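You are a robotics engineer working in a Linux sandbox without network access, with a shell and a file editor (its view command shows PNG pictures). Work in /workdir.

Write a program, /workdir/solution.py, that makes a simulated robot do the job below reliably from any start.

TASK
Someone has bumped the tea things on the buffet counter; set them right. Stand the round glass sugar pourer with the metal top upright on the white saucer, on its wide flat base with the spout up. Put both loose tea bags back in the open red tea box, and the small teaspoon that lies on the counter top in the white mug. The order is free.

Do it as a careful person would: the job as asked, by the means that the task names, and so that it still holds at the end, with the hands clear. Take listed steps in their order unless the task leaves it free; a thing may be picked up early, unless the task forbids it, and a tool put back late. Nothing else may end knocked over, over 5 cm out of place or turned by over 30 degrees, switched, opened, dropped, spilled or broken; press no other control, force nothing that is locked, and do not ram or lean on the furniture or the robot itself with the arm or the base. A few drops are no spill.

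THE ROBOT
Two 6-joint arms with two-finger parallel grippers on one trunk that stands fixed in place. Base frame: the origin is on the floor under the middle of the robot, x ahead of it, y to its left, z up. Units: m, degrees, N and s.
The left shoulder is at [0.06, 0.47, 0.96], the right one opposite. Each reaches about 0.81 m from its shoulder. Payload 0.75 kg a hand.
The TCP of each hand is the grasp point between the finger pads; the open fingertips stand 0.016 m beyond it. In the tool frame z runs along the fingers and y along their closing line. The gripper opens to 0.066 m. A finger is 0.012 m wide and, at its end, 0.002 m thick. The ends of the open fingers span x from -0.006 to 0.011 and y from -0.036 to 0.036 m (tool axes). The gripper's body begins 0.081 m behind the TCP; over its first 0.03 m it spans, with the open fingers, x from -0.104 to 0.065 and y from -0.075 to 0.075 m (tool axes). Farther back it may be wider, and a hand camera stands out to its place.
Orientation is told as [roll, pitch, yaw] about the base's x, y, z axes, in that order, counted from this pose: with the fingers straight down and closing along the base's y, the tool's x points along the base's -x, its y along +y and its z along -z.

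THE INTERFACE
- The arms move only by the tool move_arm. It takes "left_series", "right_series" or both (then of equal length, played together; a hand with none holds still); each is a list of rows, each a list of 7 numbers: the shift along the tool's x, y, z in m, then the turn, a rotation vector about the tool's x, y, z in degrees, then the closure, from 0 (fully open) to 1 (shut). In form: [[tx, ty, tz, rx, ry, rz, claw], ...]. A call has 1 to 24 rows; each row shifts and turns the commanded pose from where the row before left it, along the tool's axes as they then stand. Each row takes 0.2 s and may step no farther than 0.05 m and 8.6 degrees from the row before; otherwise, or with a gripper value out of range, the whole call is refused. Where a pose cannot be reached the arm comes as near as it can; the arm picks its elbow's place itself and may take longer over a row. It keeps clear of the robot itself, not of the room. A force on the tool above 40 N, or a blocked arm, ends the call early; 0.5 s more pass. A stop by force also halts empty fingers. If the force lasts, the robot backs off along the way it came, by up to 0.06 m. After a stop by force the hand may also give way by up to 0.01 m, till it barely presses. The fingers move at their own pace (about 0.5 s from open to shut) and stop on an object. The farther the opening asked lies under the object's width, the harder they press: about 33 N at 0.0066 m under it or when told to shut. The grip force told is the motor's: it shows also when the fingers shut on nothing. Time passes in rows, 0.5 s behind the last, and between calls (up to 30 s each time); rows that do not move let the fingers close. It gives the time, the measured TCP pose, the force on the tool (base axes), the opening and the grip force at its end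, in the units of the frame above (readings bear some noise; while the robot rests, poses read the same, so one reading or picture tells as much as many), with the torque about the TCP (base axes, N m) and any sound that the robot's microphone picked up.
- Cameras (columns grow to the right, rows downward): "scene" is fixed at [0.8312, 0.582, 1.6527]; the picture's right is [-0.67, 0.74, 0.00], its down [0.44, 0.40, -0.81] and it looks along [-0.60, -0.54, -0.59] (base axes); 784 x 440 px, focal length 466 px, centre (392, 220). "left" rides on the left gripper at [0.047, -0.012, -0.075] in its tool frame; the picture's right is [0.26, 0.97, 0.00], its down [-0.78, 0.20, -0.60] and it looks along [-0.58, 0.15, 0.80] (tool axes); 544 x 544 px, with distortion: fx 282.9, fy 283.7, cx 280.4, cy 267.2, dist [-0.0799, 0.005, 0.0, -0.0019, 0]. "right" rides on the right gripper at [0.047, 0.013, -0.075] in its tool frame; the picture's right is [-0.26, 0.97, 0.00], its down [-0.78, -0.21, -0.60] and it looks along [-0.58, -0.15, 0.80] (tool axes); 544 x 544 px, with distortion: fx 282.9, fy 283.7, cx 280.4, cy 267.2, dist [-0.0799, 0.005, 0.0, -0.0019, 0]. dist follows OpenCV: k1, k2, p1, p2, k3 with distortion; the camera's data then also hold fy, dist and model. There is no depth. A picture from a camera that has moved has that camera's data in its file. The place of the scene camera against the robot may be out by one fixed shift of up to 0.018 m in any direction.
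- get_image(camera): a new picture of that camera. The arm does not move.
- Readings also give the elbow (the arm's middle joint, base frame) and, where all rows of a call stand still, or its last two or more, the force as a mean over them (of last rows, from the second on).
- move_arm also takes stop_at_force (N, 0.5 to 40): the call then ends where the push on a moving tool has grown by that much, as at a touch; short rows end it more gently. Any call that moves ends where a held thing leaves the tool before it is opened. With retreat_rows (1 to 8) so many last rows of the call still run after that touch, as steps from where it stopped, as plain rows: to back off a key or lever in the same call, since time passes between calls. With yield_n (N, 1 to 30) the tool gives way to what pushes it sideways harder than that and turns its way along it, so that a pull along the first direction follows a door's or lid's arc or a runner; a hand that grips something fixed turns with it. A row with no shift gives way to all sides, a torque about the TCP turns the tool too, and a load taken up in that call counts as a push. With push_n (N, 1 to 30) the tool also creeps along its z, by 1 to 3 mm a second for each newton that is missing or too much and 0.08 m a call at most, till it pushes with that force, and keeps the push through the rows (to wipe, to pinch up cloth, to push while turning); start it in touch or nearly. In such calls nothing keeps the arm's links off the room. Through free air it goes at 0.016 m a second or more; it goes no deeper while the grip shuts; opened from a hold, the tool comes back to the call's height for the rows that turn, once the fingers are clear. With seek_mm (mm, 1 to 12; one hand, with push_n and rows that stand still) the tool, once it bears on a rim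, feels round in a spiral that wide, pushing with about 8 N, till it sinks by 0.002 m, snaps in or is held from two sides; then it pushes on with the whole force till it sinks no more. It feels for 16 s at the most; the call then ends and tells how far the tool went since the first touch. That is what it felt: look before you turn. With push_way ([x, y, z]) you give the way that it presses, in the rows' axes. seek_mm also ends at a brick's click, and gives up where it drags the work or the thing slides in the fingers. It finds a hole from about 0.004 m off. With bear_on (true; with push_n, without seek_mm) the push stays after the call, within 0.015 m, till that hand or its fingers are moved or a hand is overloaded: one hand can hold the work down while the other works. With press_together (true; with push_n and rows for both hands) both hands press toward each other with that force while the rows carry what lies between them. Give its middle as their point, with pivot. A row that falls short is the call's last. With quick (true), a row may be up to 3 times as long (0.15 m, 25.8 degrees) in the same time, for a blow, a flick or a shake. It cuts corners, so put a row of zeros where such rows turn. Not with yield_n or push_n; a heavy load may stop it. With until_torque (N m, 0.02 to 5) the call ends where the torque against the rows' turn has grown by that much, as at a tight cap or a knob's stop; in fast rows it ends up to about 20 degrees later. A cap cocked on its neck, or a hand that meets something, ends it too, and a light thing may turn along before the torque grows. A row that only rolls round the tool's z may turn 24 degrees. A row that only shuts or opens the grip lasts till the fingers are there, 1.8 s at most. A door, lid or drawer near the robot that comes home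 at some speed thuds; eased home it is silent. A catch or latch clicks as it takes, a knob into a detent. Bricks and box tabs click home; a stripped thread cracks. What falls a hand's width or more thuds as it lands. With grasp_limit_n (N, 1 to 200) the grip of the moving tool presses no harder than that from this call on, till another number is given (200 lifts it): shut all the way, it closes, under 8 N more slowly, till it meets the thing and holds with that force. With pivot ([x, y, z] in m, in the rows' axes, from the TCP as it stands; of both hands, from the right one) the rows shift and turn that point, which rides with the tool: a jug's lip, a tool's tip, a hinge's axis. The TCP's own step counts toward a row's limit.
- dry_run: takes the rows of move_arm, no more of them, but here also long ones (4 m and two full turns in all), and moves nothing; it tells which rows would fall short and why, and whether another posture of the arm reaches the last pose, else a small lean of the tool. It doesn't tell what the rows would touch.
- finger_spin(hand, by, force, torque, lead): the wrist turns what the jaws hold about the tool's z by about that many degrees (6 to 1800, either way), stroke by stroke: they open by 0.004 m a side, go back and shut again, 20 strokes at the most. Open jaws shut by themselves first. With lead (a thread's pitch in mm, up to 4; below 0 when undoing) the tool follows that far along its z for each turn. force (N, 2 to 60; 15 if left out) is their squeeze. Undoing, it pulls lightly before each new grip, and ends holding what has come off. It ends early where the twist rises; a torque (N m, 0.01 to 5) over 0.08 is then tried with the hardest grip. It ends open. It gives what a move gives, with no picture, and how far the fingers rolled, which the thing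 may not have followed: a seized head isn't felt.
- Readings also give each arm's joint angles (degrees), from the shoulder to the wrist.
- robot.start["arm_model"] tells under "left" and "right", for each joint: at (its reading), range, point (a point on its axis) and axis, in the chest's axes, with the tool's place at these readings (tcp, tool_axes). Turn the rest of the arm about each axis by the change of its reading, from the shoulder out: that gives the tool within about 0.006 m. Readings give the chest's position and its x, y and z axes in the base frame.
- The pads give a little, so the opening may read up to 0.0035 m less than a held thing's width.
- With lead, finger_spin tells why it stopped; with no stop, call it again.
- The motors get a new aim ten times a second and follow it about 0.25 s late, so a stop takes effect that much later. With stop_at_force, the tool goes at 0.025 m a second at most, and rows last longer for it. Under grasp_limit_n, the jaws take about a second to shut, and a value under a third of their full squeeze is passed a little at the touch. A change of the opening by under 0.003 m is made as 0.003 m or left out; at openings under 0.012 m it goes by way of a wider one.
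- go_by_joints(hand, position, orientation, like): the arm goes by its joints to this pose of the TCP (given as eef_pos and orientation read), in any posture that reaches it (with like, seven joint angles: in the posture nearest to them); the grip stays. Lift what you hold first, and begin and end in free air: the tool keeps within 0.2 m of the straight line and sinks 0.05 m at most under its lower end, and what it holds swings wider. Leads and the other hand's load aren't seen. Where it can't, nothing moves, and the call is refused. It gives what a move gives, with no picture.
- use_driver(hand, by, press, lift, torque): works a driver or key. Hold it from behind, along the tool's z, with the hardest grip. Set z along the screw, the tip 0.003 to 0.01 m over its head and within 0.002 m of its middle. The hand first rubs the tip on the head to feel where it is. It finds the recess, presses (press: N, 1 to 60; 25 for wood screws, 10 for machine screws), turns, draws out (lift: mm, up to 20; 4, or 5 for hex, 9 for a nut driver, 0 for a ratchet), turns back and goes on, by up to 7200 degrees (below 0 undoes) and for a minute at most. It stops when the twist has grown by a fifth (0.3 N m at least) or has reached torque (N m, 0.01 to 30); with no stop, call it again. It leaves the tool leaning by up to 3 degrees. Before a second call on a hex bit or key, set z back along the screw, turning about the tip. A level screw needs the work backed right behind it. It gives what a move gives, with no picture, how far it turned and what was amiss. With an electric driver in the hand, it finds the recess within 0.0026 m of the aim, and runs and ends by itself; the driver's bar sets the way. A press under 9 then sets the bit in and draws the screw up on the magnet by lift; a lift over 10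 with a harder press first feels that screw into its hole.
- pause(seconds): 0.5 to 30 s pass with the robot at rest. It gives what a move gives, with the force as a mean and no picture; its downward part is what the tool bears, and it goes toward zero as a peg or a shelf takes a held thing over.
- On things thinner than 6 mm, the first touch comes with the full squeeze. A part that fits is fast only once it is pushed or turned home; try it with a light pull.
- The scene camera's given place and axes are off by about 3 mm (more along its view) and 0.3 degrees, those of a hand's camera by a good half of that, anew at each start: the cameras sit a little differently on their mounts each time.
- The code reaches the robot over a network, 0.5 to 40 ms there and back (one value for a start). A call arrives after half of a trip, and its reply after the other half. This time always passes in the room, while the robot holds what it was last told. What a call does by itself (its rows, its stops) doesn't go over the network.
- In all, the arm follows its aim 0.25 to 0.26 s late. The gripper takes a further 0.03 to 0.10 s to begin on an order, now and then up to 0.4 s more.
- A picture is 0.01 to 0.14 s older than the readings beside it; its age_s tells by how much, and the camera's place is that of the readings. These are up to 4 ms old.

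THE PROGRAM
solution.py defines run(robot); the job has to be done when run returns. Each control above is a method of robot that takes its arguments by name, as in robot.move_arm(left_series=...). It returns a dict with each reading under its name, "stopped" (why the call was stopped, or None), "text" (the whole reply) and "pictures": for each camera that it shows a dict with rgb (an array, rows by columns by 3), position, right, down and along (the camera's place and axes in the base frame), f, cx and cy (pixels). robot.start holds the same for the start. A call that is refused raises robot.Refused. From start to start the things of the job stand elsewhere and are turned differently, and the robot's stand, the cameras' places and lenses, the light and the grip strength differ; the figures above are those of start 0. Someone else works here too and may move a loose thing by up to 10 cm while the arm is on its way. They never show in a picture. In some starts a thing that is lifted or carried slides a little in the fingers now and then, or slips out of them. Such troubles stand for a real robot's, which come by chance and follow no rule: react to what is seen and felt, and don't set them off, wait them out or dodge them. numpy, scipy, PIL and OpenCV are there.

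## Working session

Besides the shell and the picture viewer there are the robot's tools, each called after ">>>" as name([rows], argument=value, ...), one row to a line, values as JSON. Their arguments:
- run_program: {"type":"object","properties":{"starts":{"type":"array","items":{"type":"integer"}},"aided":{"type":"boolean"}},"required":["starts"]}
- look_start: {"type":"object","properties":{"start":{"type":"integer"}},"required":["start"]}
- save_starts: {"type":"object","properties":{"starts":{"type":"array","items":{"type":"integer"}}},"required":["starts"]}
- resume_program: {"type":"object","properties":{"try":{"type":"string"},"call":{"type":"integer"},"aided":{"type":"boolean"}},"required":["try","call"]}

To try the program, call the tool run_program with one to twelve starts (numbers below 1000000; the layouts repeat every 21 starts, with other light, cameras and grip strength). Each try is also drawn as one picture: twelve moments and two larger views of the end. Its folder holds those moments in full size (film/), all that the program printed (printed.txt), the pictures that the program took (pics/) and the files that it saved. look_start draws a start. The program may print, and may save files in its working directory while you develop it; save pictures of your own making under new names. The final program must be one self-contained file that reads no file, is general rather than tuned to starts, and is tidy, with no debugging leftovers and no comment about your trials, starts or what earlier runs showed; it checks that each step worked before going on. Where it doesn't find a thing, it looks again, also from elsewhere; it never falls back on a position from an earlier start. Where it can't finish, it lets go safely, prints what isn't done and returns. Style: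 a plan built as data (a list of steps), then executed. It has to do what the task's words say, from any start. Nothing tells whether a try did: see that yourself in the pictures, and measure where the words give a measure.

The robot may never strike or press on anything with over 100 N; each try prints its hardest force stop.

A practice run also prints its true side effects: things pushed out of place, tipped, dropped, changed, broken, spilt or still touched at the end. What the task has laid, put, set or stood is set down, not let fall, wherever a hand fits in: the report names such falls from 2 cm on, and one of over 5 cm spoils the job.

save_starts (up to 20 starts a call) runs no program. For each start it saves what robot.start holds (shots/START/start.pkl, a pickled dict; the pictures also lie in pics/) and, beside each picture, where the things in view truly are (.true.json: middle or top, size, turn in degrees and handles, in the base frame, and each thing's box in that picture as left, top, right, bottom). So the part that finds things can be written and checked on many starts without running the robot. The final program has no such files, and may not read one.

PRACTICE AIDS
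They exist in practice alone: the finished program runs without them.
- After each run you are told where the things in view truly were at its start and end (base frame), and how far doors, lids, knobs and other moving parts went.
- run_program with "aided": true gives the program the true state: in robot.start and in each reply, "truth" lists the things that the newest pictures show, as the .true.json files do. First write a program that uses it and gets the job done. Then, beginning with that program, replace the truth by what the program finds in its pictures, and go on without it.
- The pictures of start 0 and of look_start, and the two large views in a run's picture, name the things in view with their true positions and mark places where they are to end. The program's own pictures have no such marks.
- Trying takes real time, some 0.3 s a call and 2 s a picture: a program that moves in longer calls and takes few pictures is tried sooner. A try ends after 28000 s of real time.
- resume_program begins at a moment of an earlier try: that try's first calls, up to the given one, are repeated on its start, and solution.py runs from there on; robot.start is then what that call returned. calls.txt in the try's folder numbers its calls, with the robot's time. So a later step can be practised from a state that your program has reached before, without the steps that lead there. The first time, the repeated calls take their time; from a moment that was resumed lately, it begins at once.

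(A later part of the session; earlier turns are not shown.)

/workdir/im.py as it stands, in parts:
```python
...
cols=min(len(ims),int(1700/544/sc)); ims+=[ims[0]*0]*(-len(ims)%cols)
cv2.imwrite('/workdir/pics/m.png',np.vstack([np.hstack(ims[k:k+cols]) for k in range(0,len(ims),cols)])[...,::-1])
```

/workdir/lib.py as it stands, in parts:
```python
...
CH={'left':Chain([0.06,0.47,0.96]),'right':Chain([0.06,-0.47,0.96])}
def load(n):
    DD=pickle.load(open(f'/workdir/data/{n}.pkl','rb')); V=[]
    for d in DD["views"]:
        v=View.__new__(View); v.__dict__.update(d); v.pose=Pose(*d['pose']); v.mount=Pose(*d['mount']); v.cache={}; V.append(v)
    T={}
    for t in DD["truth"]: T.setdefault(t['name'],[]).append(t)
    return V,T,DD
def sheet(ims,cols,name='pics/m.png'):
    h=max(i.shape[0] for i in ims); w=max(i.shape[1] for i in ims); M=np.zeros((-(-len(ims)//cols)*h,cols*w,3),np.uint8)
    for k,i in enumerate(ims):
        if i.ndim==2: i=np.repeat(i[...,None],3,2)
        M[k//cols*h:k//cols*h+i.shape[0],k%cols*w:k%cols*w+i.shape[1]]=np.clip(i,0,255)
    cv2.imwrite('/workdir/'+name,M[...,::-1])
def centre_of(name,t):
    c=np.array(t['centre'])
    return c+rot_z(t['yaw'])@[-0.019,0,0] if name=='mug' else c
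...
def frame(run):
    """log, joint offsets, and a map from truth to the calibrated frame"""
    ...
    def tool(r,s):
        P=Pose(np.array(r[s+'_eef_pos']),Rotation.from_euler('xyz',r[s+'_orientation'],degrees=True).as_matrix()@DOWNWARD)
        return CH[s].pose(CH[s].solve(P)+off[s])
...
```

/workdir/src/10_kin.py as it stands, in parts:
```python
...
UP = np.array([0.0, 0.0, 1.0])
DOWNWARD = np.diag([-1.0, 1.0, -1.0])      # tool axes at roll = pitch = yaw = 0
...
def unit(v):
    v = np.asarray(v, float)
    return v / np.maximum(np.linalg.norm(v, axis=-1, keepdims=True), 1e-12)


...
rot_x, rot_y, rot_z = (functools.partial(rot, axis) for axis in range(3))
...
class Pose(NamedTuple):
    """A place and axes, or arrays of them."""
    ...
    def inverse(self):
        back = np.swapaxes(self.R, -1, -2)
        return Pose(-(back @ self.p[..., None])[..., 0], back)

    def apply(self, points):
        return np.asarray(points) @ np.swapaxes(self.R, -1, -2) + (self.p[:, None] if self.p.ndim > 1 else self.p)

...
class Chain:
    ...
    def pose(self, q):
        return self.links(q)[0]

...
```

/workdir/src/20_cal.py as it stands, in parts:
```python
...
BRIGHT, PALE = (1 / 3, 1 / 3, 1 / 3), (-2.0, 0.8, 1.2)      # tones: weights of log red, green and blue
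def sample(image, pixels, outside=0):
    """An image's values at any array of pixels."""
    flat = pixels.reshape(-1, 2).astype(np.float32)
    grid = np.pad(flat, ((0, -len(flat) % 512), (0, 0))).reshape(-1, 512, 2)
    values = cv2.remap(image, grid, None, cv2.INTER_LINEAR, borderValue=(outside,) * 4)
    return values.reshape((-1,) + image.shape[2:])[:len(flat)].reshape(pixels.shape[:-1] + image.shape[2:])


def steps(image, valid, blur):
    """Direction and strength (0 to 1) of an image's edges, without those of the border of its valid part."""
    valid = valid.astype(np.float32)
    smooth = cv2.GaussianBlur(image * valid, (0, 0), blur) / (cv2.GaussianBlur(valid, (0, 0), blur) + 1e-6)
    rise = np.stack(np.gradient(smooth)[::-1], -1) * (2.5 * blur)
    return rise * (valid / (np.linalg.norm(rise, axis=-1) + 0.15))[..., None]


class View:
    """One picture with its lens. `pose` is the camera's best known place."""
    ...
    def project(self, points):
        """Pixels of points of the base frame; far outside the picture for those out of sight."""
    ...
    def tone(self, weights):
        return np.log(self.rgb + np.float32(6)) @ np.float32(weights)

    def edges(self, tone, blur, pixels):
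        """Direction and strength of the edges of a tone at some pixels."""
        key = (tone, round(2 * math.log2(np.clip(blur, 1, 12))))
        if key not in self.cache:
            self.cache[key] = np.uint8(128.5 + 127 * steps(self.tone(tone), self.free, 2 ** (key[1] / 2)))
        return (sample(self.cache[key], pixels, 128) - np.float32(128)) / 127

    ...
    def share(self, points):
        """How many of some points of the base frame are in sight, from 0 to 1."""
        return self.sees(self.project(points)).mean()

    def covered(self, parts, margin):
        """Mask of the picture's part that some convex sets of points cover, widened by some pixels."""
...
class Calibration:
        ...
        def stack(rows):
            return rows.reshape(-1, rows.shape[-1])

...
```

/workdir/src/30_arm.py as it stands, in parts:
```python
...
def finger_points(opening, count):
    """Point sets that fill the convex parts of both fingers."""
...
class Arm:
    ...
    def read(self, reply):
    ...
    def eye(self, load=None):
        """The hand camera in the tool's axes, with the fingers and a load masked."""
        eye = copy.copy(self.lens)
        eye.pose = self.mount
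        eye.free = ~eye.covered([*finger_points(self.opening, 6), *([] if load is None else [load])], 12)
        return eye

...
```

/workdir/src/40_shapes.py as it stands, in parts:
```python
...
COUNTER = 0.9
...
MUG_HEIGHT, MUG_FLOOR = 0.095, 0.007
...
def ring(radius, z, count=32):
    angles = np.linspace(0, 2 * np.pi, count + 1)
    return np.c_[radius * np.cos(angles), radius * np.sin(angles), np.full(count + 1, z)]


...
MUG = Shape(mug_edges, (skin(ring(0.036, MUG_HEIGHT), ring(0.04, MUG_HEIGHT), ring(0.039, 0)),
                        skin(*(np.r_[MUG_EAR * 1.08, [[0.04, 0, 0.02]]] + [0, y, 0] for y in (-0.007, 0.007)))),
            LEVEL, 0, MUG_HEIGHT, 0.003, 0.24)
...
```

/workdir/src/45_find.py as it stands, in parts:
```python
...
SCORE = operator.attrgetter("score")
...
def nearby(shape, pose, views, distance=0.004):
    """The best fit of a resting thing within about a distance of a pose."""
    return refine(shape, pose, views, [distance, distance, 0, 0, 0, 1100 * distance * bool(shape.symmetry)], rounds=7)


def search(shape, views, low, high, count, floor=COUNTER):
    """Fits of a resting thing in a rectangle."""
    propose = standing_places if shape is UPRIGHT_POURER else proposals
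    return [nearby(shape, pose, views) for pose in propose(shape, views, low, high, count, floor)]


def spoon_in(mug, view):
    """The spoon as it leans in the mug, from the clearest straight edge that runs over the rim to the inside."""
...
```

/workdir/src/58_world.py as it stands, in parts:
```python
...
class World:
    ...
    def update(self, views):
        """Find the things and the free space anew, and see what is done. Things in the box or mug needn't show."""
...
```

```bash
cd /workdir && cat > im2.py <<'EOF'
"""im2.py RUN scale n n n..: sheet of the run's own pictures"""
import sys,glob,cv2,numpy as np,re
run,sc=sys.argv[1],float(sys.argv[2]); ims=[]
for c in sys.argv[3:]:
    f=glob.glob(f'/workdir/runs/{run}/pics/{int(c):03d}_*.png')[0]
    im=cv2.resize(cv2.imread(f),(int(544*sc),)*2,interpolation=cv2.INTER_AREA); cv2.putText(im,str(c),(5,22),0,.7,(0,255,0),2); ims.append(im)
cols=min(len(ims),int(1700/544/sc)); ims+=[ims[0]*0]*(-len(ims)%cols)
cv2.imwrite('/workdir/pics/m.png',np.vstack([np.hstack(ims[k:k+cols]) for k in range(0,len(ims),cols)]))
EOF
python3 im2.py 029_start6306 .75 100 106 109 111 183 187 192 195 218 221 225 231; cat runs/029_start6306/pics/192_right.json; cat rec.py; cat mock.py | head -60
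```

```text
{"position": [0.3908, -0.3355, 1.1672], "right": [0.9776, -0.1759, 0.116], "down": [-0.2097, -0.7631, 0.6114], "along": [-0.019, -0.622, -0.7828], "f": 282.9, "cx": 280.4, "cy": 267.2, "fy": 283.7, "dist": [-0.0799, 0.005, 0.0, -0.0019, 0], "model": "radial", "age_s": 0.085}

# ---- development recorder
import pickle as _pickle, time as _time
NOTE=[]
def note(*a):
    NOTE.append(' '.join(str(np.round(x,4)) if isinstance(x,(np.ndarray,float)) else str(x) for x in a)); open('notes.txt','a').write(NOTE[-1]+'\n')
class Rec:
    def __init__(s,robot): s._r=robot; s.start=robot.start; s.Refused=robot.Refused; s.log=[('start',{},robot.start)]
    def __getattr__(s,n):
        def f(**k):
            r=getattr(s._r,n)(**k); s.log.append((n,k,slim(r,len(s.log))))
            if r.get('stopped'): note('  STOPPED call',len(s.log)-1,r['stopped'])
            extra=[l for l in r['text'].split('\n') if l and not l.startswith(('time','left_','right_','chest','taken','left joints','right joints'))]
            if extra: note('  TEXT',len(s.log)-1,extra)
            watch(r,len(s.log)-1)
            return r
        return f
def slim(r,call):
    if not r.get('pictures'): return r
    P={}
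    for c,p in r['pictures'].items():
        name=f'im_{call}_{c}.bin'; P[c]=dict(p,rgb=name)
        if not NOSAVE: open(name,'wb').write(cv2.imencode('.png',np.ascontiguousarray(p['rgb']))[1].tobytes())
    return dict(r,pictures=P)
NOSAVE=False
WHERE={}
def watch(r,call):
    for t in r.get('truth') or []:
        if t['name']=='tea bag' or 'centre' not in t: continue
        c=np.array(t['centre']); o=WHERE.get((t['name'])); 
        if sum(u['name']==t['name'] for u in r['truth'])>1: continue
        if o is not None and np.linalg.norm(c-o)>.012 and t['name'] in ('saucer','mug','tea box','sugar pourer','teaspoon') and abs(c[2]-o[2])<.003 and c[2]<.96: note('  MOVED',t['name'],((c-o)*1000).round(),'call',call)
        WHERE[t['name']]=c
def spy(tag,tr,view=None):
    T=[t for t in (REC.log[-1][2].get('truth') or []) if t['name'] in tr.thing.name]
    if not T: return note('  ',tag,'not in view',tr.arm.opening)
    t=min(T,key=lambda t:np.linalg.norm(np.array(t['centre'])-(tr.arm.tool.p if tr.hold is not None else tr.target.pose.p)))
    c=np.array(t['centre'])
    if tr.hold is None: note('  ',tag,'off target',((c-next((np.array(u['centre']) for u in REC.log[-1][2]['truth'] if u['name']==tr.target.name!='mug'),tr.target.pose.p))*1000).round(),'tilt',t.get('tilt'),'call',len(REC.log)-1)
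    else: note('  ',tag,'true-expected',((c-(tr.arm.tool@tr.hold).p)*1000).round(),'tilt',t.get('tilt'),'op',tr.arm.opening)
LAG=[]
_send=Arm.send
def _s(self,commands,still=0,**k):
    before=self.reading.copy(); a0=self.aim.copy(); commands=list(commands); _send(self,commands,still,**k)
    if commands: LAG.append((self.side,before,a0,np.array(commands),self.reading.copy(),still,self.opening,self.trim.copy(),len(REC.log)-1))
Arm.send=_s
_run=run
def run(robot):
    global REC
    np.set_printoptions(precision=4,suppress=True,linewidth=200)
    REC=R=Rec(robot)
    try: _run(R)
    finally:
        _pickle.dump(R.log,open('log.pkl','wb')); _pickle.dump(LAG,open('lag.pkl','wb')); import resource; note('rss',resource.getrusage(0).ru_maxrss//1000,'cpu',int(_time.process_time())); open('notes.txt','w').write('\n'.join(NOTE)+'\n')
"""mock.py RUN [upto]: replays a recorded run through solution.py (first `upto` calls), then goes on kinematically."""
import sys,pickle,copy,os,runpy,numpy as np
from scipy.spatial.transform import Rotation
class Stop(BaseException): pass
def load(run):
    import cv2
    log=pickle.load(open(f'/workdir/runs/{run}/log.pkl','rb'))
    for n,k,r in log:
        for p in (r.get('pictures') or {}).values():
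            if isinstance(p['rgb'],str): p['rgb']=cv2.imdecode(np.fromfile(f'/workdir/runs/{run}/'+p['rgb'],np.uint8),1)
    return log
class Mock:
    class Refused(Exception): pass
    def __init__(s,S,log,upto,kinematic=True):
        s.S=S; s.log=log; s.start=log[0][2]; s.i=0; s.upto=min(upto,len(log)-1); s.last=s.start; s.kinematic=kinematic; s.cmd={}
        s.ch={h:S['Chain']([0.06,y,0.96]) for h,y in (('left',.47),('right',-.47))}
    def pose(s,h,r=None):
        r=r or s.last; return s.S['Pose'](np.array(r[h+'_eef_pos']),Rotation.from_euler('xyz',r[h+'_orientation'],degrees=True).as_matrix()@s.S['DOWNWARD'])
    def put(s,h,P):
        r=dict(s.last); q=s.ch[h].solve(P); r['stopped']=None; r['text']=''; s.cmd[h]=P
        if q[2]<0: print('MOCK unreachable'); return r
        A=s.S['Arm'].__new__(s.S['Arm']); A.chain=s.ch[h]; m,w=A.dead_band(q); sg=np.array([1,1,1,1,1,1] if s.start['arm_model'][h]['axis'][0][2]>0 else [-1,1,1,-1,1,-1]); q=np.clip(np.delete(r[h+'_joint angles'],2)*sg,q+m-w,q+m+w); P=s.ch[h].pose(q)
        r[h+'_eef_pos']=P.p; r[h+'_orientation']=Rotation.from_matrix(P.R@s.S['DOWNWARD']).as_euler('xyz',degrees=True); r[h+'_joint angles']=list(np.insert(q*sg,2,0)); s.last=r; return r
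    def __getattr__(s,n):
        def f(**k):
            if s.i<s.upto and s.log[s.i+1][0]==n:
                s.i+=1; r=s.log[s.i][2]
                if 'left_eef_pos' in r: s.last=r
                return r
            if s.upto: print('MOCK replay ends at',s.i,n); s.upto=0
            if not s.kinematic: raise Stop()
            if n=='get_image':
                h=k['camera']; p=dict(s.start['pictures'][h])
                if h!='scene':
                    V=s.S['View'](p).pose; V=s.pose(h)@s.pose(h,s.start).inverse()@V
                    p.update(position=V.p,right=V.R[:,0],down=V.R[:,1],along=V.R[:,2])
                return dict(pictures={h:p},text='',truth=s.start.get('truth'))
            if n=='go_by_joints': return s.put(k['hand'],s.S['Pose'](np.array(k['position']),Rotation.from_euler('xyz',k['orientation'],degrees=True).as_matrix()@s.S['DOWNWARD']))
            r=s.last
            for h in('left','right'):
                if h+'_series' in k:
                    P=s.cmd.get(h) or s.pose(h); assert 0<len(k[h+'_series'])<=24
                    for w in k[h+'_series']:
                        assert np.linalg.norm(w[:3])<=.05 and np.linalg.norm(w[3:6])<=8.6 and 0<=w[6]<=1,w
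                        P=P@s.S['Pose'](np.array(w[:3]),s.S['turn'](np.radians(w[3:6]))); r=s.put(h,P)
                    r[h+'_gripper_width']=0.066*(1-w[6])
            return r
        return f
def replay(run,upto=10**6,kinematic=True,file='/workdir/solution.py'):
    S=runpy.run_path(file); S=S['run'].__globals__
    S['NOSAVE']=True; log=load(run); os.makedirs('/tmp/mock',exist_ok=True); os.chdir('/tmp/mock')
    try: S['run'](Mock(S,log,upto,kinematic))
    except Stop: pass
    finally: os.chdir('/workdir')
    return S
if __name__=='__main__':
    try: replay(sys.argv[1],int(sys.argv[2]) if len(sys.argv)>2 else 10**6,len(sys.argv)<4)
    finally: print(open('/tmp/mock/notes.txt').read()[-3000:])
```

View /workdir/pics/m.png

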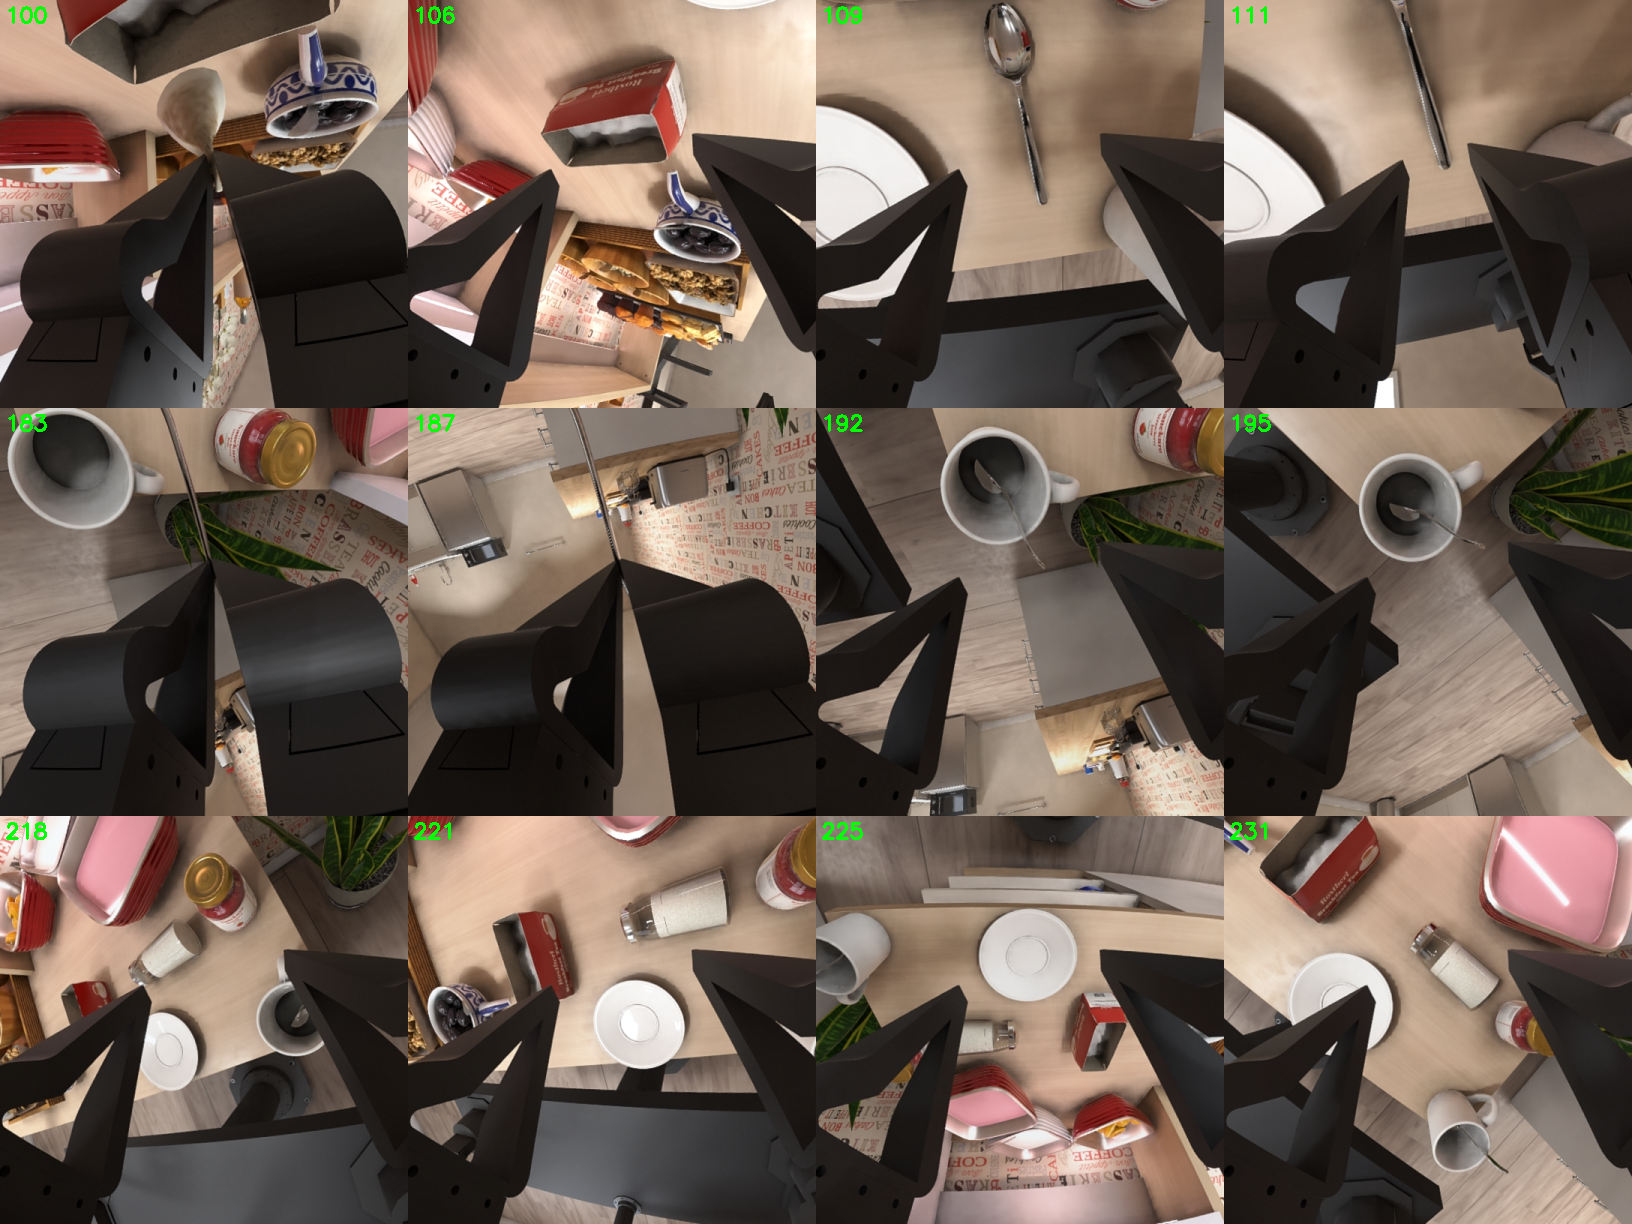

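```bash
cd /workdir && grep -l "spoon_in" *.py; cat lib.py; ls data | head -30; grep -h "spoon in mug" runs/02[4-8]*/notes.txt | awk '{print $4}' | sort -n | tr '\n' ' '; du -sh runs; df -h . | tail -1; nproc
```

```text
dry.py
solution.py
t7.py
t9.py
w10.py
import glob,pickle,json,sys,time
for _f in sorted(glob.glob('/workdir/src/*.py')): exec(compile(open(_f).read(),_f,'exec'))
np.set_printoptions(precision=4,suppress=True,linewidth=160)
CH={'left':Chain([0.06,0.47,0.96]),'right':Chain([0.06,-0.47,0.96])}
def load(n):
    DD=pickle.load(open(f'/workdir/data/{n}.pkl','rb')); V=[]
    for d in DD["views"]:
        v=View.__new__(View); v.__dict__.update(d); v.pose=Pose(*d['pose']); v.mount=Pose(*d['mount']); v.cache={}; V.append(v)
    T={}
    for t in DD["truth"]: T.setdefault(t['name'],[]).append(t)
    return V,T,DD
def sheet(ims,cols,name='pics/m.png'):
    h=max(i.shape[0] for i in ims); w=max(i.shape[1] for i in ims); M=np.zeros((-(-len(ims)//cols)*h,cols*w,3),np.uint8)
    for k,i in enumerate(ims):
        if i.ndim==2: i=np.repeat(i[...,None],3,2)
        M[k//cols*h:k//cols*h+i.shape[0],k%cols*w:k%cols*w+i.shape[1]]=np.clip(i,0,255)
    cv2.imwrite('/workdir/'+name,M[...,::-1])
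def centre_of(name,t):
    c=np.array(t['centre'])
    return c+rot_z(t['yaw'])@[-0.019,0,0] if name=='mug' else c
def draw(v,shape,pose,im=None,col=(0,255,0),zoom=1):
    im=v.rgb.copy() if im is None else im
    for e in shape.edges(pose.local(v.pose.p)):
        for p in v.project(pose.apply(elements(e.line,0.005)[0])): cv2.circle(im,tuple(np.round((p+.5)*zoom-.5).astype(int).tolist()),0 if zoom<2 else 1,col,-1)
    return im
def note(*a): pass
def kept(run):
    D=pickle.load(open(f'/workdir/data/{run}.pkl','rb')); V={}
    for s in D['seen']:
        v=View.__new__(View); d=s['view']; v.__dict__.update(d); v.pose=Pose(*d['pose']); v.mount=Pose(*d['mount']); v.cache={}; v.tool=Pose(*s['tool']); v.truth=s['truth']; v.opening=s['opening']; V[s['call']]=v
    return V,{n:None if p is None else Pose(*p) for n,p in D['things'].items()},D
import re
def frame(run):
    """log, joint offsets, and a map from truth to the calibrated frame"""
    log=pickle.load(open(f'/workdir/runs/{run}/log.pkl','rb')); N=open(f'/workdir/runs/{run}/notes.txt').read().split('\nput the')[0]
    off={s:np.array(re.search(r'^%s \[(.*?)\]'%s,N,re.M)[1].split(),float) for s in CH}
    T={}
    for n,k,r in log[:35]:
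        for t in r.get('truth') or []:
            if t['name'] in('saucer','tea box','sugar pourer','tea bag'): T[tuple(t['centre'][:2])]=t['name']
    A,B=[],[]
    for name in('saucer','tea box','first tea bag','second tea bag'):
        p=np.array(eval(re.findall(r'find %s \S+ \(array\((\[.*?\])'%name,N)[-1]))[:2]; q=min(T,key=lambda c:np.linalg.norm(p-c)); A.append(q); B.append(p)
    A,B=np.array(A),np.array(B); a,b=A-A.mean(0),B-B.mean(0); R=rot_z(np.degrees(np.arctan2((a[:,0]*b[:,1]-a[:,1]*b[:,0]).sum(),(a*b).sum())))
    F=Pose(np.r_[B.mean(0),0]-R@np.r_[A.mean(0),0],R)
    def tool(r,s):
        P=Pose(np.array(r[s+'_eef_pos']),Rotation.from_euler('xyz',r[s+'_orientation'],degrees=True).as_matrix()@DOWNWARD)
        return CH[s].pose(CH[s].solve(P)+off[s])
    return log,tool,F
021_start42.pkl
021_start45.pkl
021_start56.pkl
021_start58.pkl
022_start1055.pkl
022_start1058.pkl
022_start1064.pkl
022_start1070.pkl
121.pkl
122.pkl
123.pkl
124.pkl
125.pkl
126.pkl
127.pkl
128.pkl
129.pkl
130.pkl
131.pkl
132.pkl
133.pkl
134.pkl
135.pkl
136.pkl
137.pkl
138.pkl
139.pkl
140.pkl
141.pkl
21.pkl
0.0618 0.0742 0.1047 0.1061 0.1121 0.1166 0.1246 0.1249 0.1417 0.1438 0.1604 0.1667 0.1777 0.1783 0.1956 0.2103 0.2189 0.2248 0.2333 0.2457 0.2474 0.2489 0.2767 0.2797 0.2876 0.3137 0.3821 0.3861 0.4156 0.4173 0.4299 0.4381 0.4799 0.5133 0.5294 0.5308 0.5382 0.5493 0.5544 0.5673 0.5797 0.5874 0.6016 0.6194 0.6362 0.6433 0.6482 0.6642 0.6668 0.6717 0.6763 0.6803 0.6894 0.7036 0.7113 0.7169 0.7394 4.4G	runs
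/dev/vda        252G  7.8G   74G  10% /
2
```

```bash
cd /workdir && python3 - <<'EOF'
import cv2,numpy as np
ims=[]
for s in range(6300,6306):
    im=cv2.imread(f'runs/029_start{s}/film.png')[620:980,:640]
    ims.append(im)
    cv2.putText(im,str(s),(5,22),0,.7,(0,255,0),2)
cv2.imwrite('pics/e.png',np.vstack([np.hstack(ims[k:k+2]) for k in (0,2,4)]))
EOF
cat runs/029*/printed.txt
```

```text
Not done: put the teaspoon in the mug (the teaspoon is not to be seen).
```

View /workdir/pics/e.png

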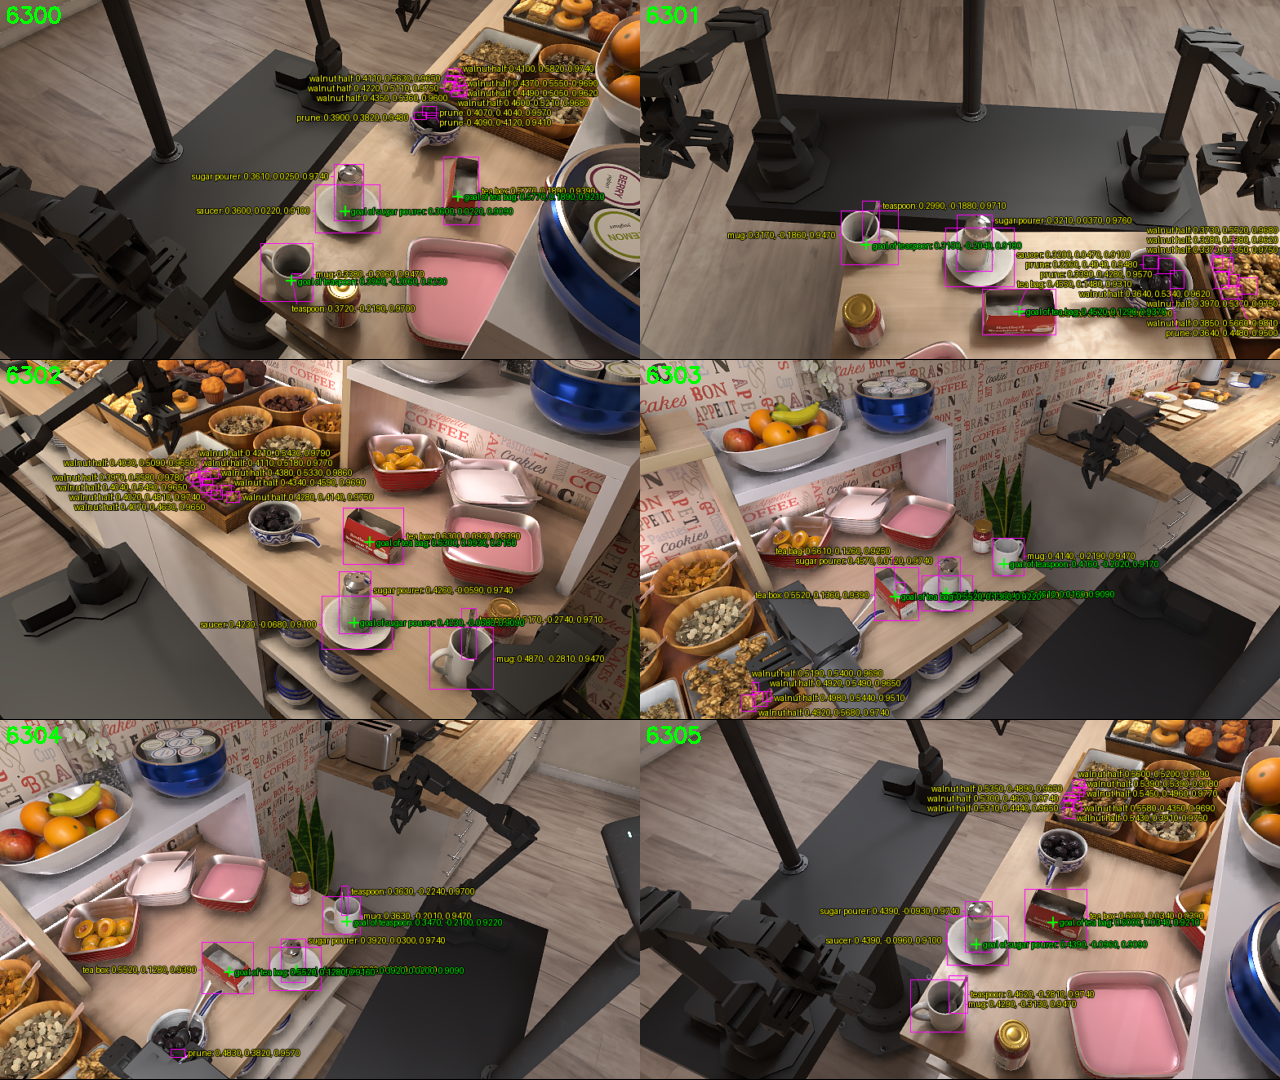

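```bash
cd /workdir && cat > x1.py <<'EOF'
exec(open('lib.py').read())
OUT=[]
for run in sorted(d.split('/')[-2] for d in glob.glob('runs/02[3-8]*/log.pkl')):
    try: log,tool,F=frame(run)
    except Exception as e: print(run,'skip',e); continue
    mount={}; last=log[0][2]; mug=spoon=None
    for s in CH:
        p=dict(last['pictures'][s]); P=Pose(np.array(last[s+'_eef_pos']),Rotation.from_euler('xyz',last[s+'_orientation'],degrees=True).as_matrix()@DOWNWARD)
        mount[s]=P.inverse()@View(p).pose
    for i,(n,k,r) in enumerate(log):
        if 'left_eef_pos' in r: last=r
        for t in r.get('truth') or []:
            if t['name']=='mug': mug=centre_of('mug',t)
            if t['name']=='teaspoon': spoon=np.array(t['centre'])
        if n!='get_image' or mug is None: continue
        s=k['camera']; p=dict(r['pictures'][s]); p['rgb']=cv2.imdecode(np.fromfile(f'runs/{run}/'+p['rgb'],np.uint8),1)
        v=View(p); v.pose=mount[s]; v.free=~v.covered(list(finger_points(last[s+'_gripper_width'],6)),12); v.pose=tool(last,s)@mount[s]
        if last[s+'_gripper_width']<0.06: continue
        m=Pose(F.apply(mug)*[1,1,0]+UP*COUNTER,np.eye(3)); rim=m.apply(ring(.04,MUG_HEIGHT)); ray=v.pose.p-rim.mean(0)
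        if v.share(rim)>.7 and np.linalg.norm(ray)<.4 and unit(ray)[2]>.35:
            f=nearby(MUG,m,[v]); v.cache={}
            inside=spoon is not None and np.linalg.norm((spoon-mug)[:2])<.038 and .955<spoon[2]<.985
            d=dict(v.__dict__); d['pose']=tuple(v.pose)
            OUT.append(dict(run=run,call=i,view=d,mug=tuple(f.pose),score=f.score,inside=inside,dist=np.linalg.norm(ray),up=unit(ray)[2],share=v.share(rim)))
for c in (192,195,218,231):
    f=glob.glob(f'runs/029_start6306/pics/{c}_*.png')[0]; p=json.load(open(f[:-3]+'json')); p['rgb']=cv2.imread(f)[...,::-1]
    v=View(p); P=v.pose; v.pose=mount['right']; v.free=~v.covered(list(finger_points(.066,6)),12); v.pose=P
    fd=max(search(MUG,[v],(.33,-.44),(.45,-.32),6),key=SCORE); rim=fd.pose.apply(ring(.04,MUG_HEIGHT)); ray=v.pose.p-rim.mean(0)
    print(c,fd.score,np.linalg.norm(ray),unit(ray)[2],v.share(rim),spoon_in(fd.pose,v).score); v.cache={}
    d=dict(v.__dict__); d['pose']=tuple(v.pose)
    OUT.append(dict(run='029_start6306',call=c,view=d,mug=tuple(fd.pose),score=fd.score,inside=True,dist=np.linalg.norm(ray),up=unit(ray)[2],share=v.share(rim)))
pickle.dump(OUT,open('data/mugs.pkl','wb')); print(len(OUT),sum(o['inside'] for o in OUT))
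EOF
time python3 x1.py
```

```text
192 0.5507245311884469 0.17427600304025934 0.9880878433975792 1.0 0.242215117633368
195 0.4179943702910817 0.1847856551177166 0.9989952947505661 1.0 0.3396502447096349
218 0.40955883030383117 0.24247090839059168 0.9572282363297558 0.5454545454545454 0.17973843198619607
231 0.16208613178403708 0.3205216246069472 0.7718667977656238 1.0 0.4734256794797059
548 285
real	1m8.904s
user	0m56.956s
sys	0m9.538s
```

```bash
cd /workdir && cat > x2.py <<'EOF'
exec(open('lib.py').read())
D=pickle.load(open('data/mugs.pkl','rb'))
def mk(o):
    v=View.__new__(View); v.__dict__.update(o['view']); v.pose=Pose(*v.pose); v.cache={}; return v
def scores(mug,view):
    yaws, skews = np.mgrid[0:360:1.5, -39:40:3].reshape(2, -1)
    crossings = Pose(mug.p + rot_z(yaws) @ [-0.036, 0, MUG_HEIGHT], rot_z(yaws + skews))
    t=np.arange(-.03,.0451,.0025)
    pixels = view.project(crossings.apply(np.c_[t,0*t,0*t]))
    along = unit(pixels[:, -1:] - pixels[:, :1]); nrm=along[...,::-1]*[1,-1]
    out={}
    def fit(px):
        rise = view.edges(BRIGHT, 1, px)
        return np.abs((rise*nrm).sum(-1)),np.abs((rise * along).sum(-1))
    a,b=fit(pixels); f=a-b
    # orientation field: doubled angles, smoothed
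    R=steps(view.tone(BRIGHT),view.free,0.8); m=np.linalg.norm(R,axis=-1)+1e-6
    F=cv2.GaussianBlur(np.dstack([(R[...,0]**2-R[...,1]**2)/m,2*R[...,0]*R[...,1]/m]),(0,0),1.5)
    g=(sample(F,pixels)*np.stack([nrm[...,0]**2-nrm[...,1]**2,2*nrm[...,0]*nrm[...,1]],-1)).sum(-1)
    for nm,x in(('e',f),('o',g)):
        for lo,hi in((-.02,.03),(-.03,.04),(-.01,.04),(.002,.03),(.002,.04)):
            y=x[:,(t>lo-1e-4)&(t<hi+1e-4)]
            for pn,p in (('p15',np.percentile(y,15,axis=1)),('p30',np.percentile(y,30,axis=1)),('p50',np.median(y,1)),('mean',y.mean(1))):
                out[nm,lo,hi,pn]=p.max()
    return out
import multiprocessing as mp
def job(i): o=D[i]; return scores(Pose(*o['mug']),mk(o))
cv2.setNumThreads(1)
with mp.Pool(2) as P: S=P.map(job,range(len(D)))
for o in D: del o['view']
pickle.dump((D,S),open('data/mugscores.pkl','wb'))
EOF
cat > x3.py <<'EOF'
import pickle,numpy as np
D,S=pickle.load(open('data/mugscores.pkl','rb'))
g=lambda k:np.array([o[k] for o in D]); ins=g('inside'); 
for name,sel in (('close',(g('dist')<.23)&(g('up')>.5)),('<.3',(g('dist')<.3)&(g('up')>.5)),('all',g('up')>.35)):
    print(name,(sel&ins).sum(),(sel&~ins).sum()); R=[]
    for k in S[0]:
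        x=np.array([s[k] for s in S]); neg=np.sort(x[sel&~ins]); pos=np.sort(x[sel&ins])
        R.append(((pos>neg[-1]*1.1).mean(),k,neg[-3:].round(2),pos[:4].round(2),np.median(pos).round(2),x[-4:].round(2)))
    for r in sorted(R,key=lambda r:-r[0])[:6]+[r for r in R if r[1]==('e',-.02,.03,'p30')]: print('  ',round(r[0],2),*r[1:])
EOF
time python3 x2.py; python3 x3.py
```

```text
close 44 6
   0.98 ('e', -0.03, 0.04, 'p30') [0.09 0.1  0.12] [0.12 0.15 0.16 0.17] 0.52 [0.22 0.3  0.28 0.41]
   0.98 ('o', -0.02, 0.03, 'p15') [0.04 0.04 0.07] [0.05 0.1  0.14 0.18] 0.41 [0.14 0.18 0.13 0.29]
   0.98 ('o', -0.03, 0.04, 'p15') [0.02 0.03 0.05] [0.05 0.07 0.1  0.1 ] 0.3 [0.12 0.15 0.07 0.27]
   0.95 ('e', -0.02, 0.03, 'p30') [0.16 0.21 0.21] [0.12 0.21 0.23 0.31] 0.58 [0.23 0.36 0.17 0.48]
   0.95 ('o', -0.03, 0.04, 'p30') [0.11 0.11 0.12] [0.12 0.12 0.19 0.21] 0.41 [0.23 0.19 0.28 0.31]
   0.95 ('o', -0.01, 0.04, 'p15') [0.08 0.08 0.08] [0.08 0.09 0.1  0.12] 0.26 [0.08 0.19 0.03 0.26]
   0.95 ('e', -0.02, 0.03, 'p30') [0.16 0.21 0.21] [0.12 0.21 0.23 0.31] 0.58 [0.23 0.36 0.17 0.48]
<.3 132 113
   0.73 ('e', -0.01, 0.04, 'p50') [0.44 0.44 0.45] [0.26 0.27 0.29 0.3 ] 0.61 [0.36 0.39 0.38 0.48]
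   0.71 ('o', -0.02, 0.03, 'p15') [0.15 0.15 0.16] [0.01 0.02 0.03 0.04] 0.34 [0.14 0.18 0.13 0.29]
   0.68 ('e', -0.02, 0.03, 'mean') [0.35 0.36 0.39] [0.19 0.2  0.2  0.2 ] 0.54 [0.4  0.41 0.38 0.58]
   0.66 ('e', -0.02, 0.03, 'p30') [0.34 0.35 0.37] [0.08 0.09 0.12 0.13] 0.53 [0.23 0.36 0.17 0.48]
   0.65 ('e', -0.02, 0.03, 'p15') [0.17 0.18 0.21] [0.02 0.02 0.03 0.04] 0.41 [0.11 0.05 0.12 0.38]
   0.64 ('e', -0.01, 0.04, 'p30') [0.34 0.34 0.35] [0.12 0.15 0.16 0.17] 0.5 [0.18 0.3  0.15 0.38]
   0.66 ('e', -0.02, 0.03, 'p30') [0.34 0.35 0.37] [0.08 0.09 0.12 0.13] 0.53 [0.23 0.36 0.17 0.48]
all 285 263
   0.0 ('e', -0.02, 0.03, 'p15') [0.75 0.75 0.76] [0.01 0.02 0.02 0.03] 0.3 [0.11 0.05 0.12 0.38]
   0.0 ('e', -0.02, 0.03, 'p30') [0.76 0.76 0.79] [0.08 0.09 0.11 0.12] 0.45 [0.23 0.36 0.17 0.48]
   0.0 ('e', -0.02, 0.03, 'p50') [0.8  0.82 0.82] [0.21 0.22 0.22 0.22] 0.57 [0.45 0.57 0.36 0.54]
   0.0 ('e', -0.02, 0.03, 'mean') [0.76 0.77 0.8 ] [0.17 0.17 0.17 0.17] 0.47 [0.4  0.41 0.38 0.58]
   0.0 ('e', -0.03, 0.04, 'p15') [0.65 0.71 0.75] [0.02 0.02 0.02 0.02] 0.18 [0.06 0.05 0.03 0.3 ]
   0.0 ('e', -0.03, 0.04, 'p30') [0.74 0.75 0.78] [0.08 0.08 0.08 0.09] 0.39 [0.22 0.3  0.28 0.41]
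   0.0 ('e', -0.02, 0.03, 'p30') [0.76 0.76 0.79] [0.08 0.09 0.11 0.12] 0.45 [0.23 0.36 0.17 0.48]
real	0m27.888s
user	0m51.668s
sys	0m3.006s
```

```bash
cd /workdir && cat > x4.py <<'EOF'
exec(open('lib.py').read())
D=pickle.load(open('data/mugs.pkl','rb')); _,S=pickle.load(open('data/mugscores.pkl','rb'))
def mk(o):
    v=View.__new__(View); v.__dict__.update(o['view']); v.pose=Pose(*v.pose); v.cache={}; return v
k=eval(sys.argv[1]); x=np.array([s[k] for s in S])
sel=[i for i in np.argsort(x) if D[i]['dist']<float(sys.argv[2]) and D[i]['up']>.5]
pos=[i for i in sel if D[i]['inside']]; neg=[i for i in sel if not D[i]['inside']]
ims=[]
for i in [i for i in pos if D[i]['dist']<.23][:6]+pos[:6]+neg[::-1][:12]:
    o=D[i]; v=mk(o); c=v.project(Pose(*o['mug']).apply(np.array([[0,0,MUG_HEIGHT]])))[0]; r=int(.075*283/o['dist'])
    im=cv2.resize(cv2.getRectSubPix(v.rgb,(2*r,2*r),tuple(map(float,c))),(260,260),interpolation=cv2.INTER_CUBIC)
    cv2.putText(im,f"{o['run'][9:]} {o['call']} {x[i]:.2f} {int(o['inside'])} m{o['score']:.2f}",(3,14),0,.5,(0,255,0),1); ims.append(im)
sheet(ims,6)
EOF
python3 x4.py "('e',-.02,.03,'p30')" .3
```

```text
(no output)
```

View /workdir/pics/m.png

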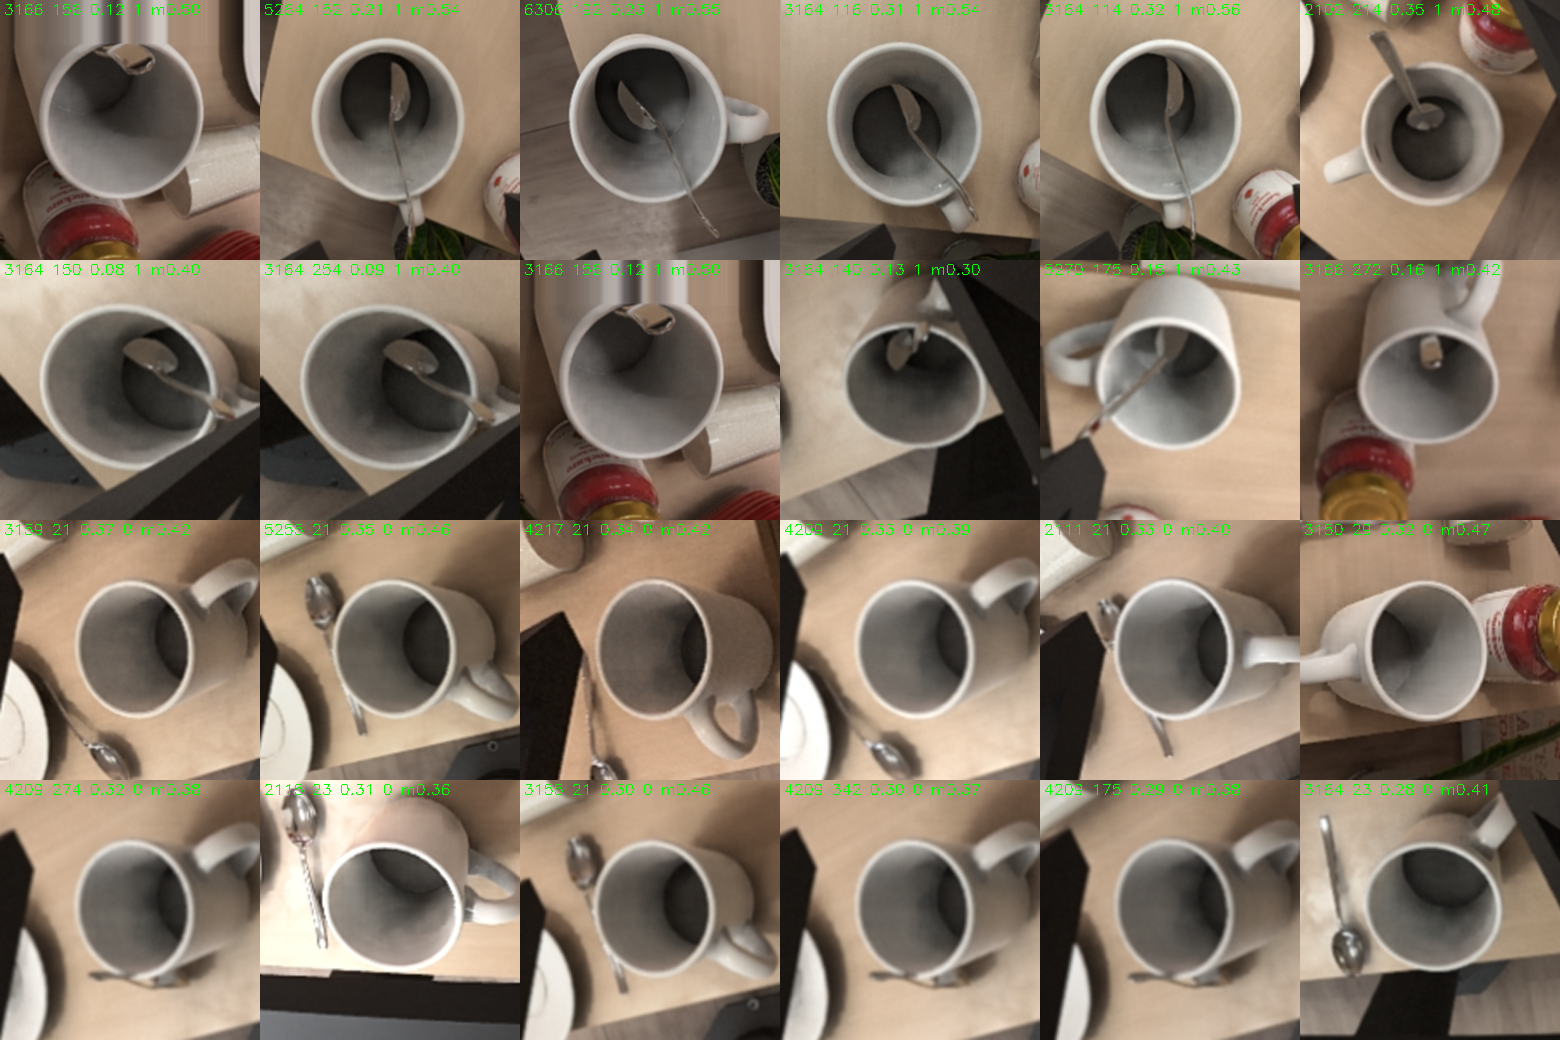

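```bash
cd /workdir && cat > x2b.py <<'EOF'
exec(open('lib.py').read())
D=pickle.load(open('data/mugs.pkl','rb')); D0,S0=pickle.load(open('data/mugscores.pkl','rb'))
def mk(o):
    v=View.__new__(View); v.__dict__.update(o['view']); v.pose=Pose(*v.pose); v.cache={}; return v
def scores(mug,view):
    out={}
    disc=lambda r,z: view.covered([mug.apply(ring(r,z))],0)
    free=ndimage.binary_erosion(view.free,iterations=3)
    for off in (6,40):
      tone=np.log(view.rgb.mean(-1,dtype=np.float32)+off)
      for r0 in (.03,):
        for band in ((.026,.042),):
          mask=disc(r0,MUG_HEIGHT)&free&(disc(band[0],MUG_FLOOR)|~disc(band[1],MUG_FLOOR))
          for s1,s2 in ((.8,1.6),(1,2),(1,3),(1.5,3)):
            d=np.abs(cv2.GaussianBlur(tone,(0,0),s1)-cv2.GaussianBlur(tone,(0,0),s2))[mask]
            for p in (95,97,99): out[off,r0,band,s1,s2,p]=np.percentile(d,p) if len(d) else 0
    return out
S=[{**scores(Pose(*o['mug']),mk(o)),('e',-.02,.03,'p30'):s['e',-.02,.03,'p30']} for o,s in zip(D,S0)]
pickle.dump((D0,S),open('data/mugscores.pkl','wb'))
EOF
python3 x2b.py; sed -i 's/round(2)/round(3)/g' x3.py; python3 x3.py
```

```text
close 44 6
   0.95 ('e', -0.02, 0.03, 'p30') [0.16  0.205 0.208] [0.121 0.214 0.229 0.307] 0.58 [0.229 0.358 0.167 0.483]
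   0.77 (6, 0.03, (0.026, 0.042), 0.8, 1.6, 95) [0.016 0.031 0.07 ] [0.015 0.056 0.056 0.059] 0.097 [0.102 0.159 0.134 0.033]
   0.75 (6, 0.03, (0.026, 0.042), 1, 2, 95) [0.018 0.03  0.087] [0.017 0.066 0.067 0.069] 0.117 [0.117 0.17  0.137 0.038]
   0.7 (6, 0.03, (0.026, 0.042), 1, 2, 97) [0.022 0.033 0.119] [0.024 0.086 0.087 0.095] 0.145 [0.147 0.195 0.159 0.046]
   0.7 (40, 0.03, (0.026, 0.042), 0.8, 1.6, 95) [0.011 0.019 0.048] [0.009 0.037 0.041 0.042] 0.061 [0.06  0.089 0.066 0.025]
   0.68 (6, 0.03, (0.026, 0.042), 0.8, 1.6, 97) [0.019 0.035 0.101] [0.02  0.077 0.077 0.083] 0.127 [0.135 0.184 0.147 0.042]
   0.95 ('e', -0.02, 0.03, 'p30') [0.16  0.205 0.208] [0.121 0.214 0.229 0.307] 0.58 [0.229 0.358 0.167 0.483]
<.3 132 113
   0.71 (6, 0.03, (0.026, 0.042), 0.8, 1.6, 95) [0.029 0.031 0.07 ] [0.015 0.024 0.026 0.026] 0.096 [0.102 0.159 0.134 0.033]
   0.7 (6, 0.03, (0.026, 0.042), 1, 2, 95) [0.029 0.03  0.087] [0.017 0.028 0.029 0.029] 0.114 [0.117 0.17  0.137 0.038]
   0.67 (40, 0.03, (0.026, 0.042), 0.8, 1.6, 95) [0.017 0.019 0.048] [0.009 0.017 0.017 0.018] 0.062 [0.06  0.089 0.066 0.025]
   0.66 ('e', -0.02, 0.03, 'p30') [0.339 0.348 0.366] [0.083 0.092 0.121 0.131] 0.534 [0.229 0.358 0.167 0.483]
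   0.64 (40, 0.03, (0.026, 0.042), 1, 2, 95) [0.018 0.019 0.059] [0.011 0.019 0.02  0.021] 0.072 [0.068 0.096 0.072 0.028]
   0.63 (6, 0.03, (0.026, 0.042), 0.8, 1.6, 97) [0.033 0.035 0.101] [0.02  0.032 0.033 0.036] 0.124 [0.135 0.184 0.147 0.042]
   0.66 ('e', -0.02, 0.03, 'p30') [0.339 0.348 0.366] [0.083 0.092 0.121 0.131] 0.534 [0.229 0.358 0.167 0.483]
all 285 263
   0.15 (40, 0.03, (0.026, 0.042), 0.8, 1.6, 99) [0.114 0.115 0.12 ] [0.013 0.014 0.015 0.016] 0.092 [0.104 0.119 0.091 0.048]
   0.11 (6, 0.03, (0.026, 0.042), 0.8, 1.6, 99) [0.186 0.188 0.19 ] [0.018 0.02  0.02  0.021] 0.145 [0.181 0.219 0.189 0.062]
   0.09 (6, 0.03, (0.026, 0.042), 0.8, 1.6, 97) [0.142 0.144 0.149] [0.013 0.015 0.015 0.016] 0.102 [0.135 0.184 0.147 0.042]
   0.09 (40, 0.03, (0.026, 0.042), 0.8, 1.6, 97) [0.094 0.094 0.097] [0.01  0.011 0.011 0.011] 0.068 [0.078 0.1   0.077 0.033]
   0.07 (40, 0.03, (0.026, 0.042), 1, 2, 99) [0.146 0.147 0.149] [0.016 0.016 0.016 0.017] 0.106 [0.109 0.127 0.102 0.048]
   0.05 (6, 0.03, (0.026, 0.042), 0.8, 1.6, 95) [0.123 0.127 0.129] [0.011 0.013 0.013 0.013] 0.075 [0.102 0.159 0.134 0.033]
   0.0 ('e', -0.02, 0.03, 'p30') [0.757 0.764 0.791] [0.083 0.092 0.112 0.116] 0.45 [0.229 0.358 0.167 0.483]
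```

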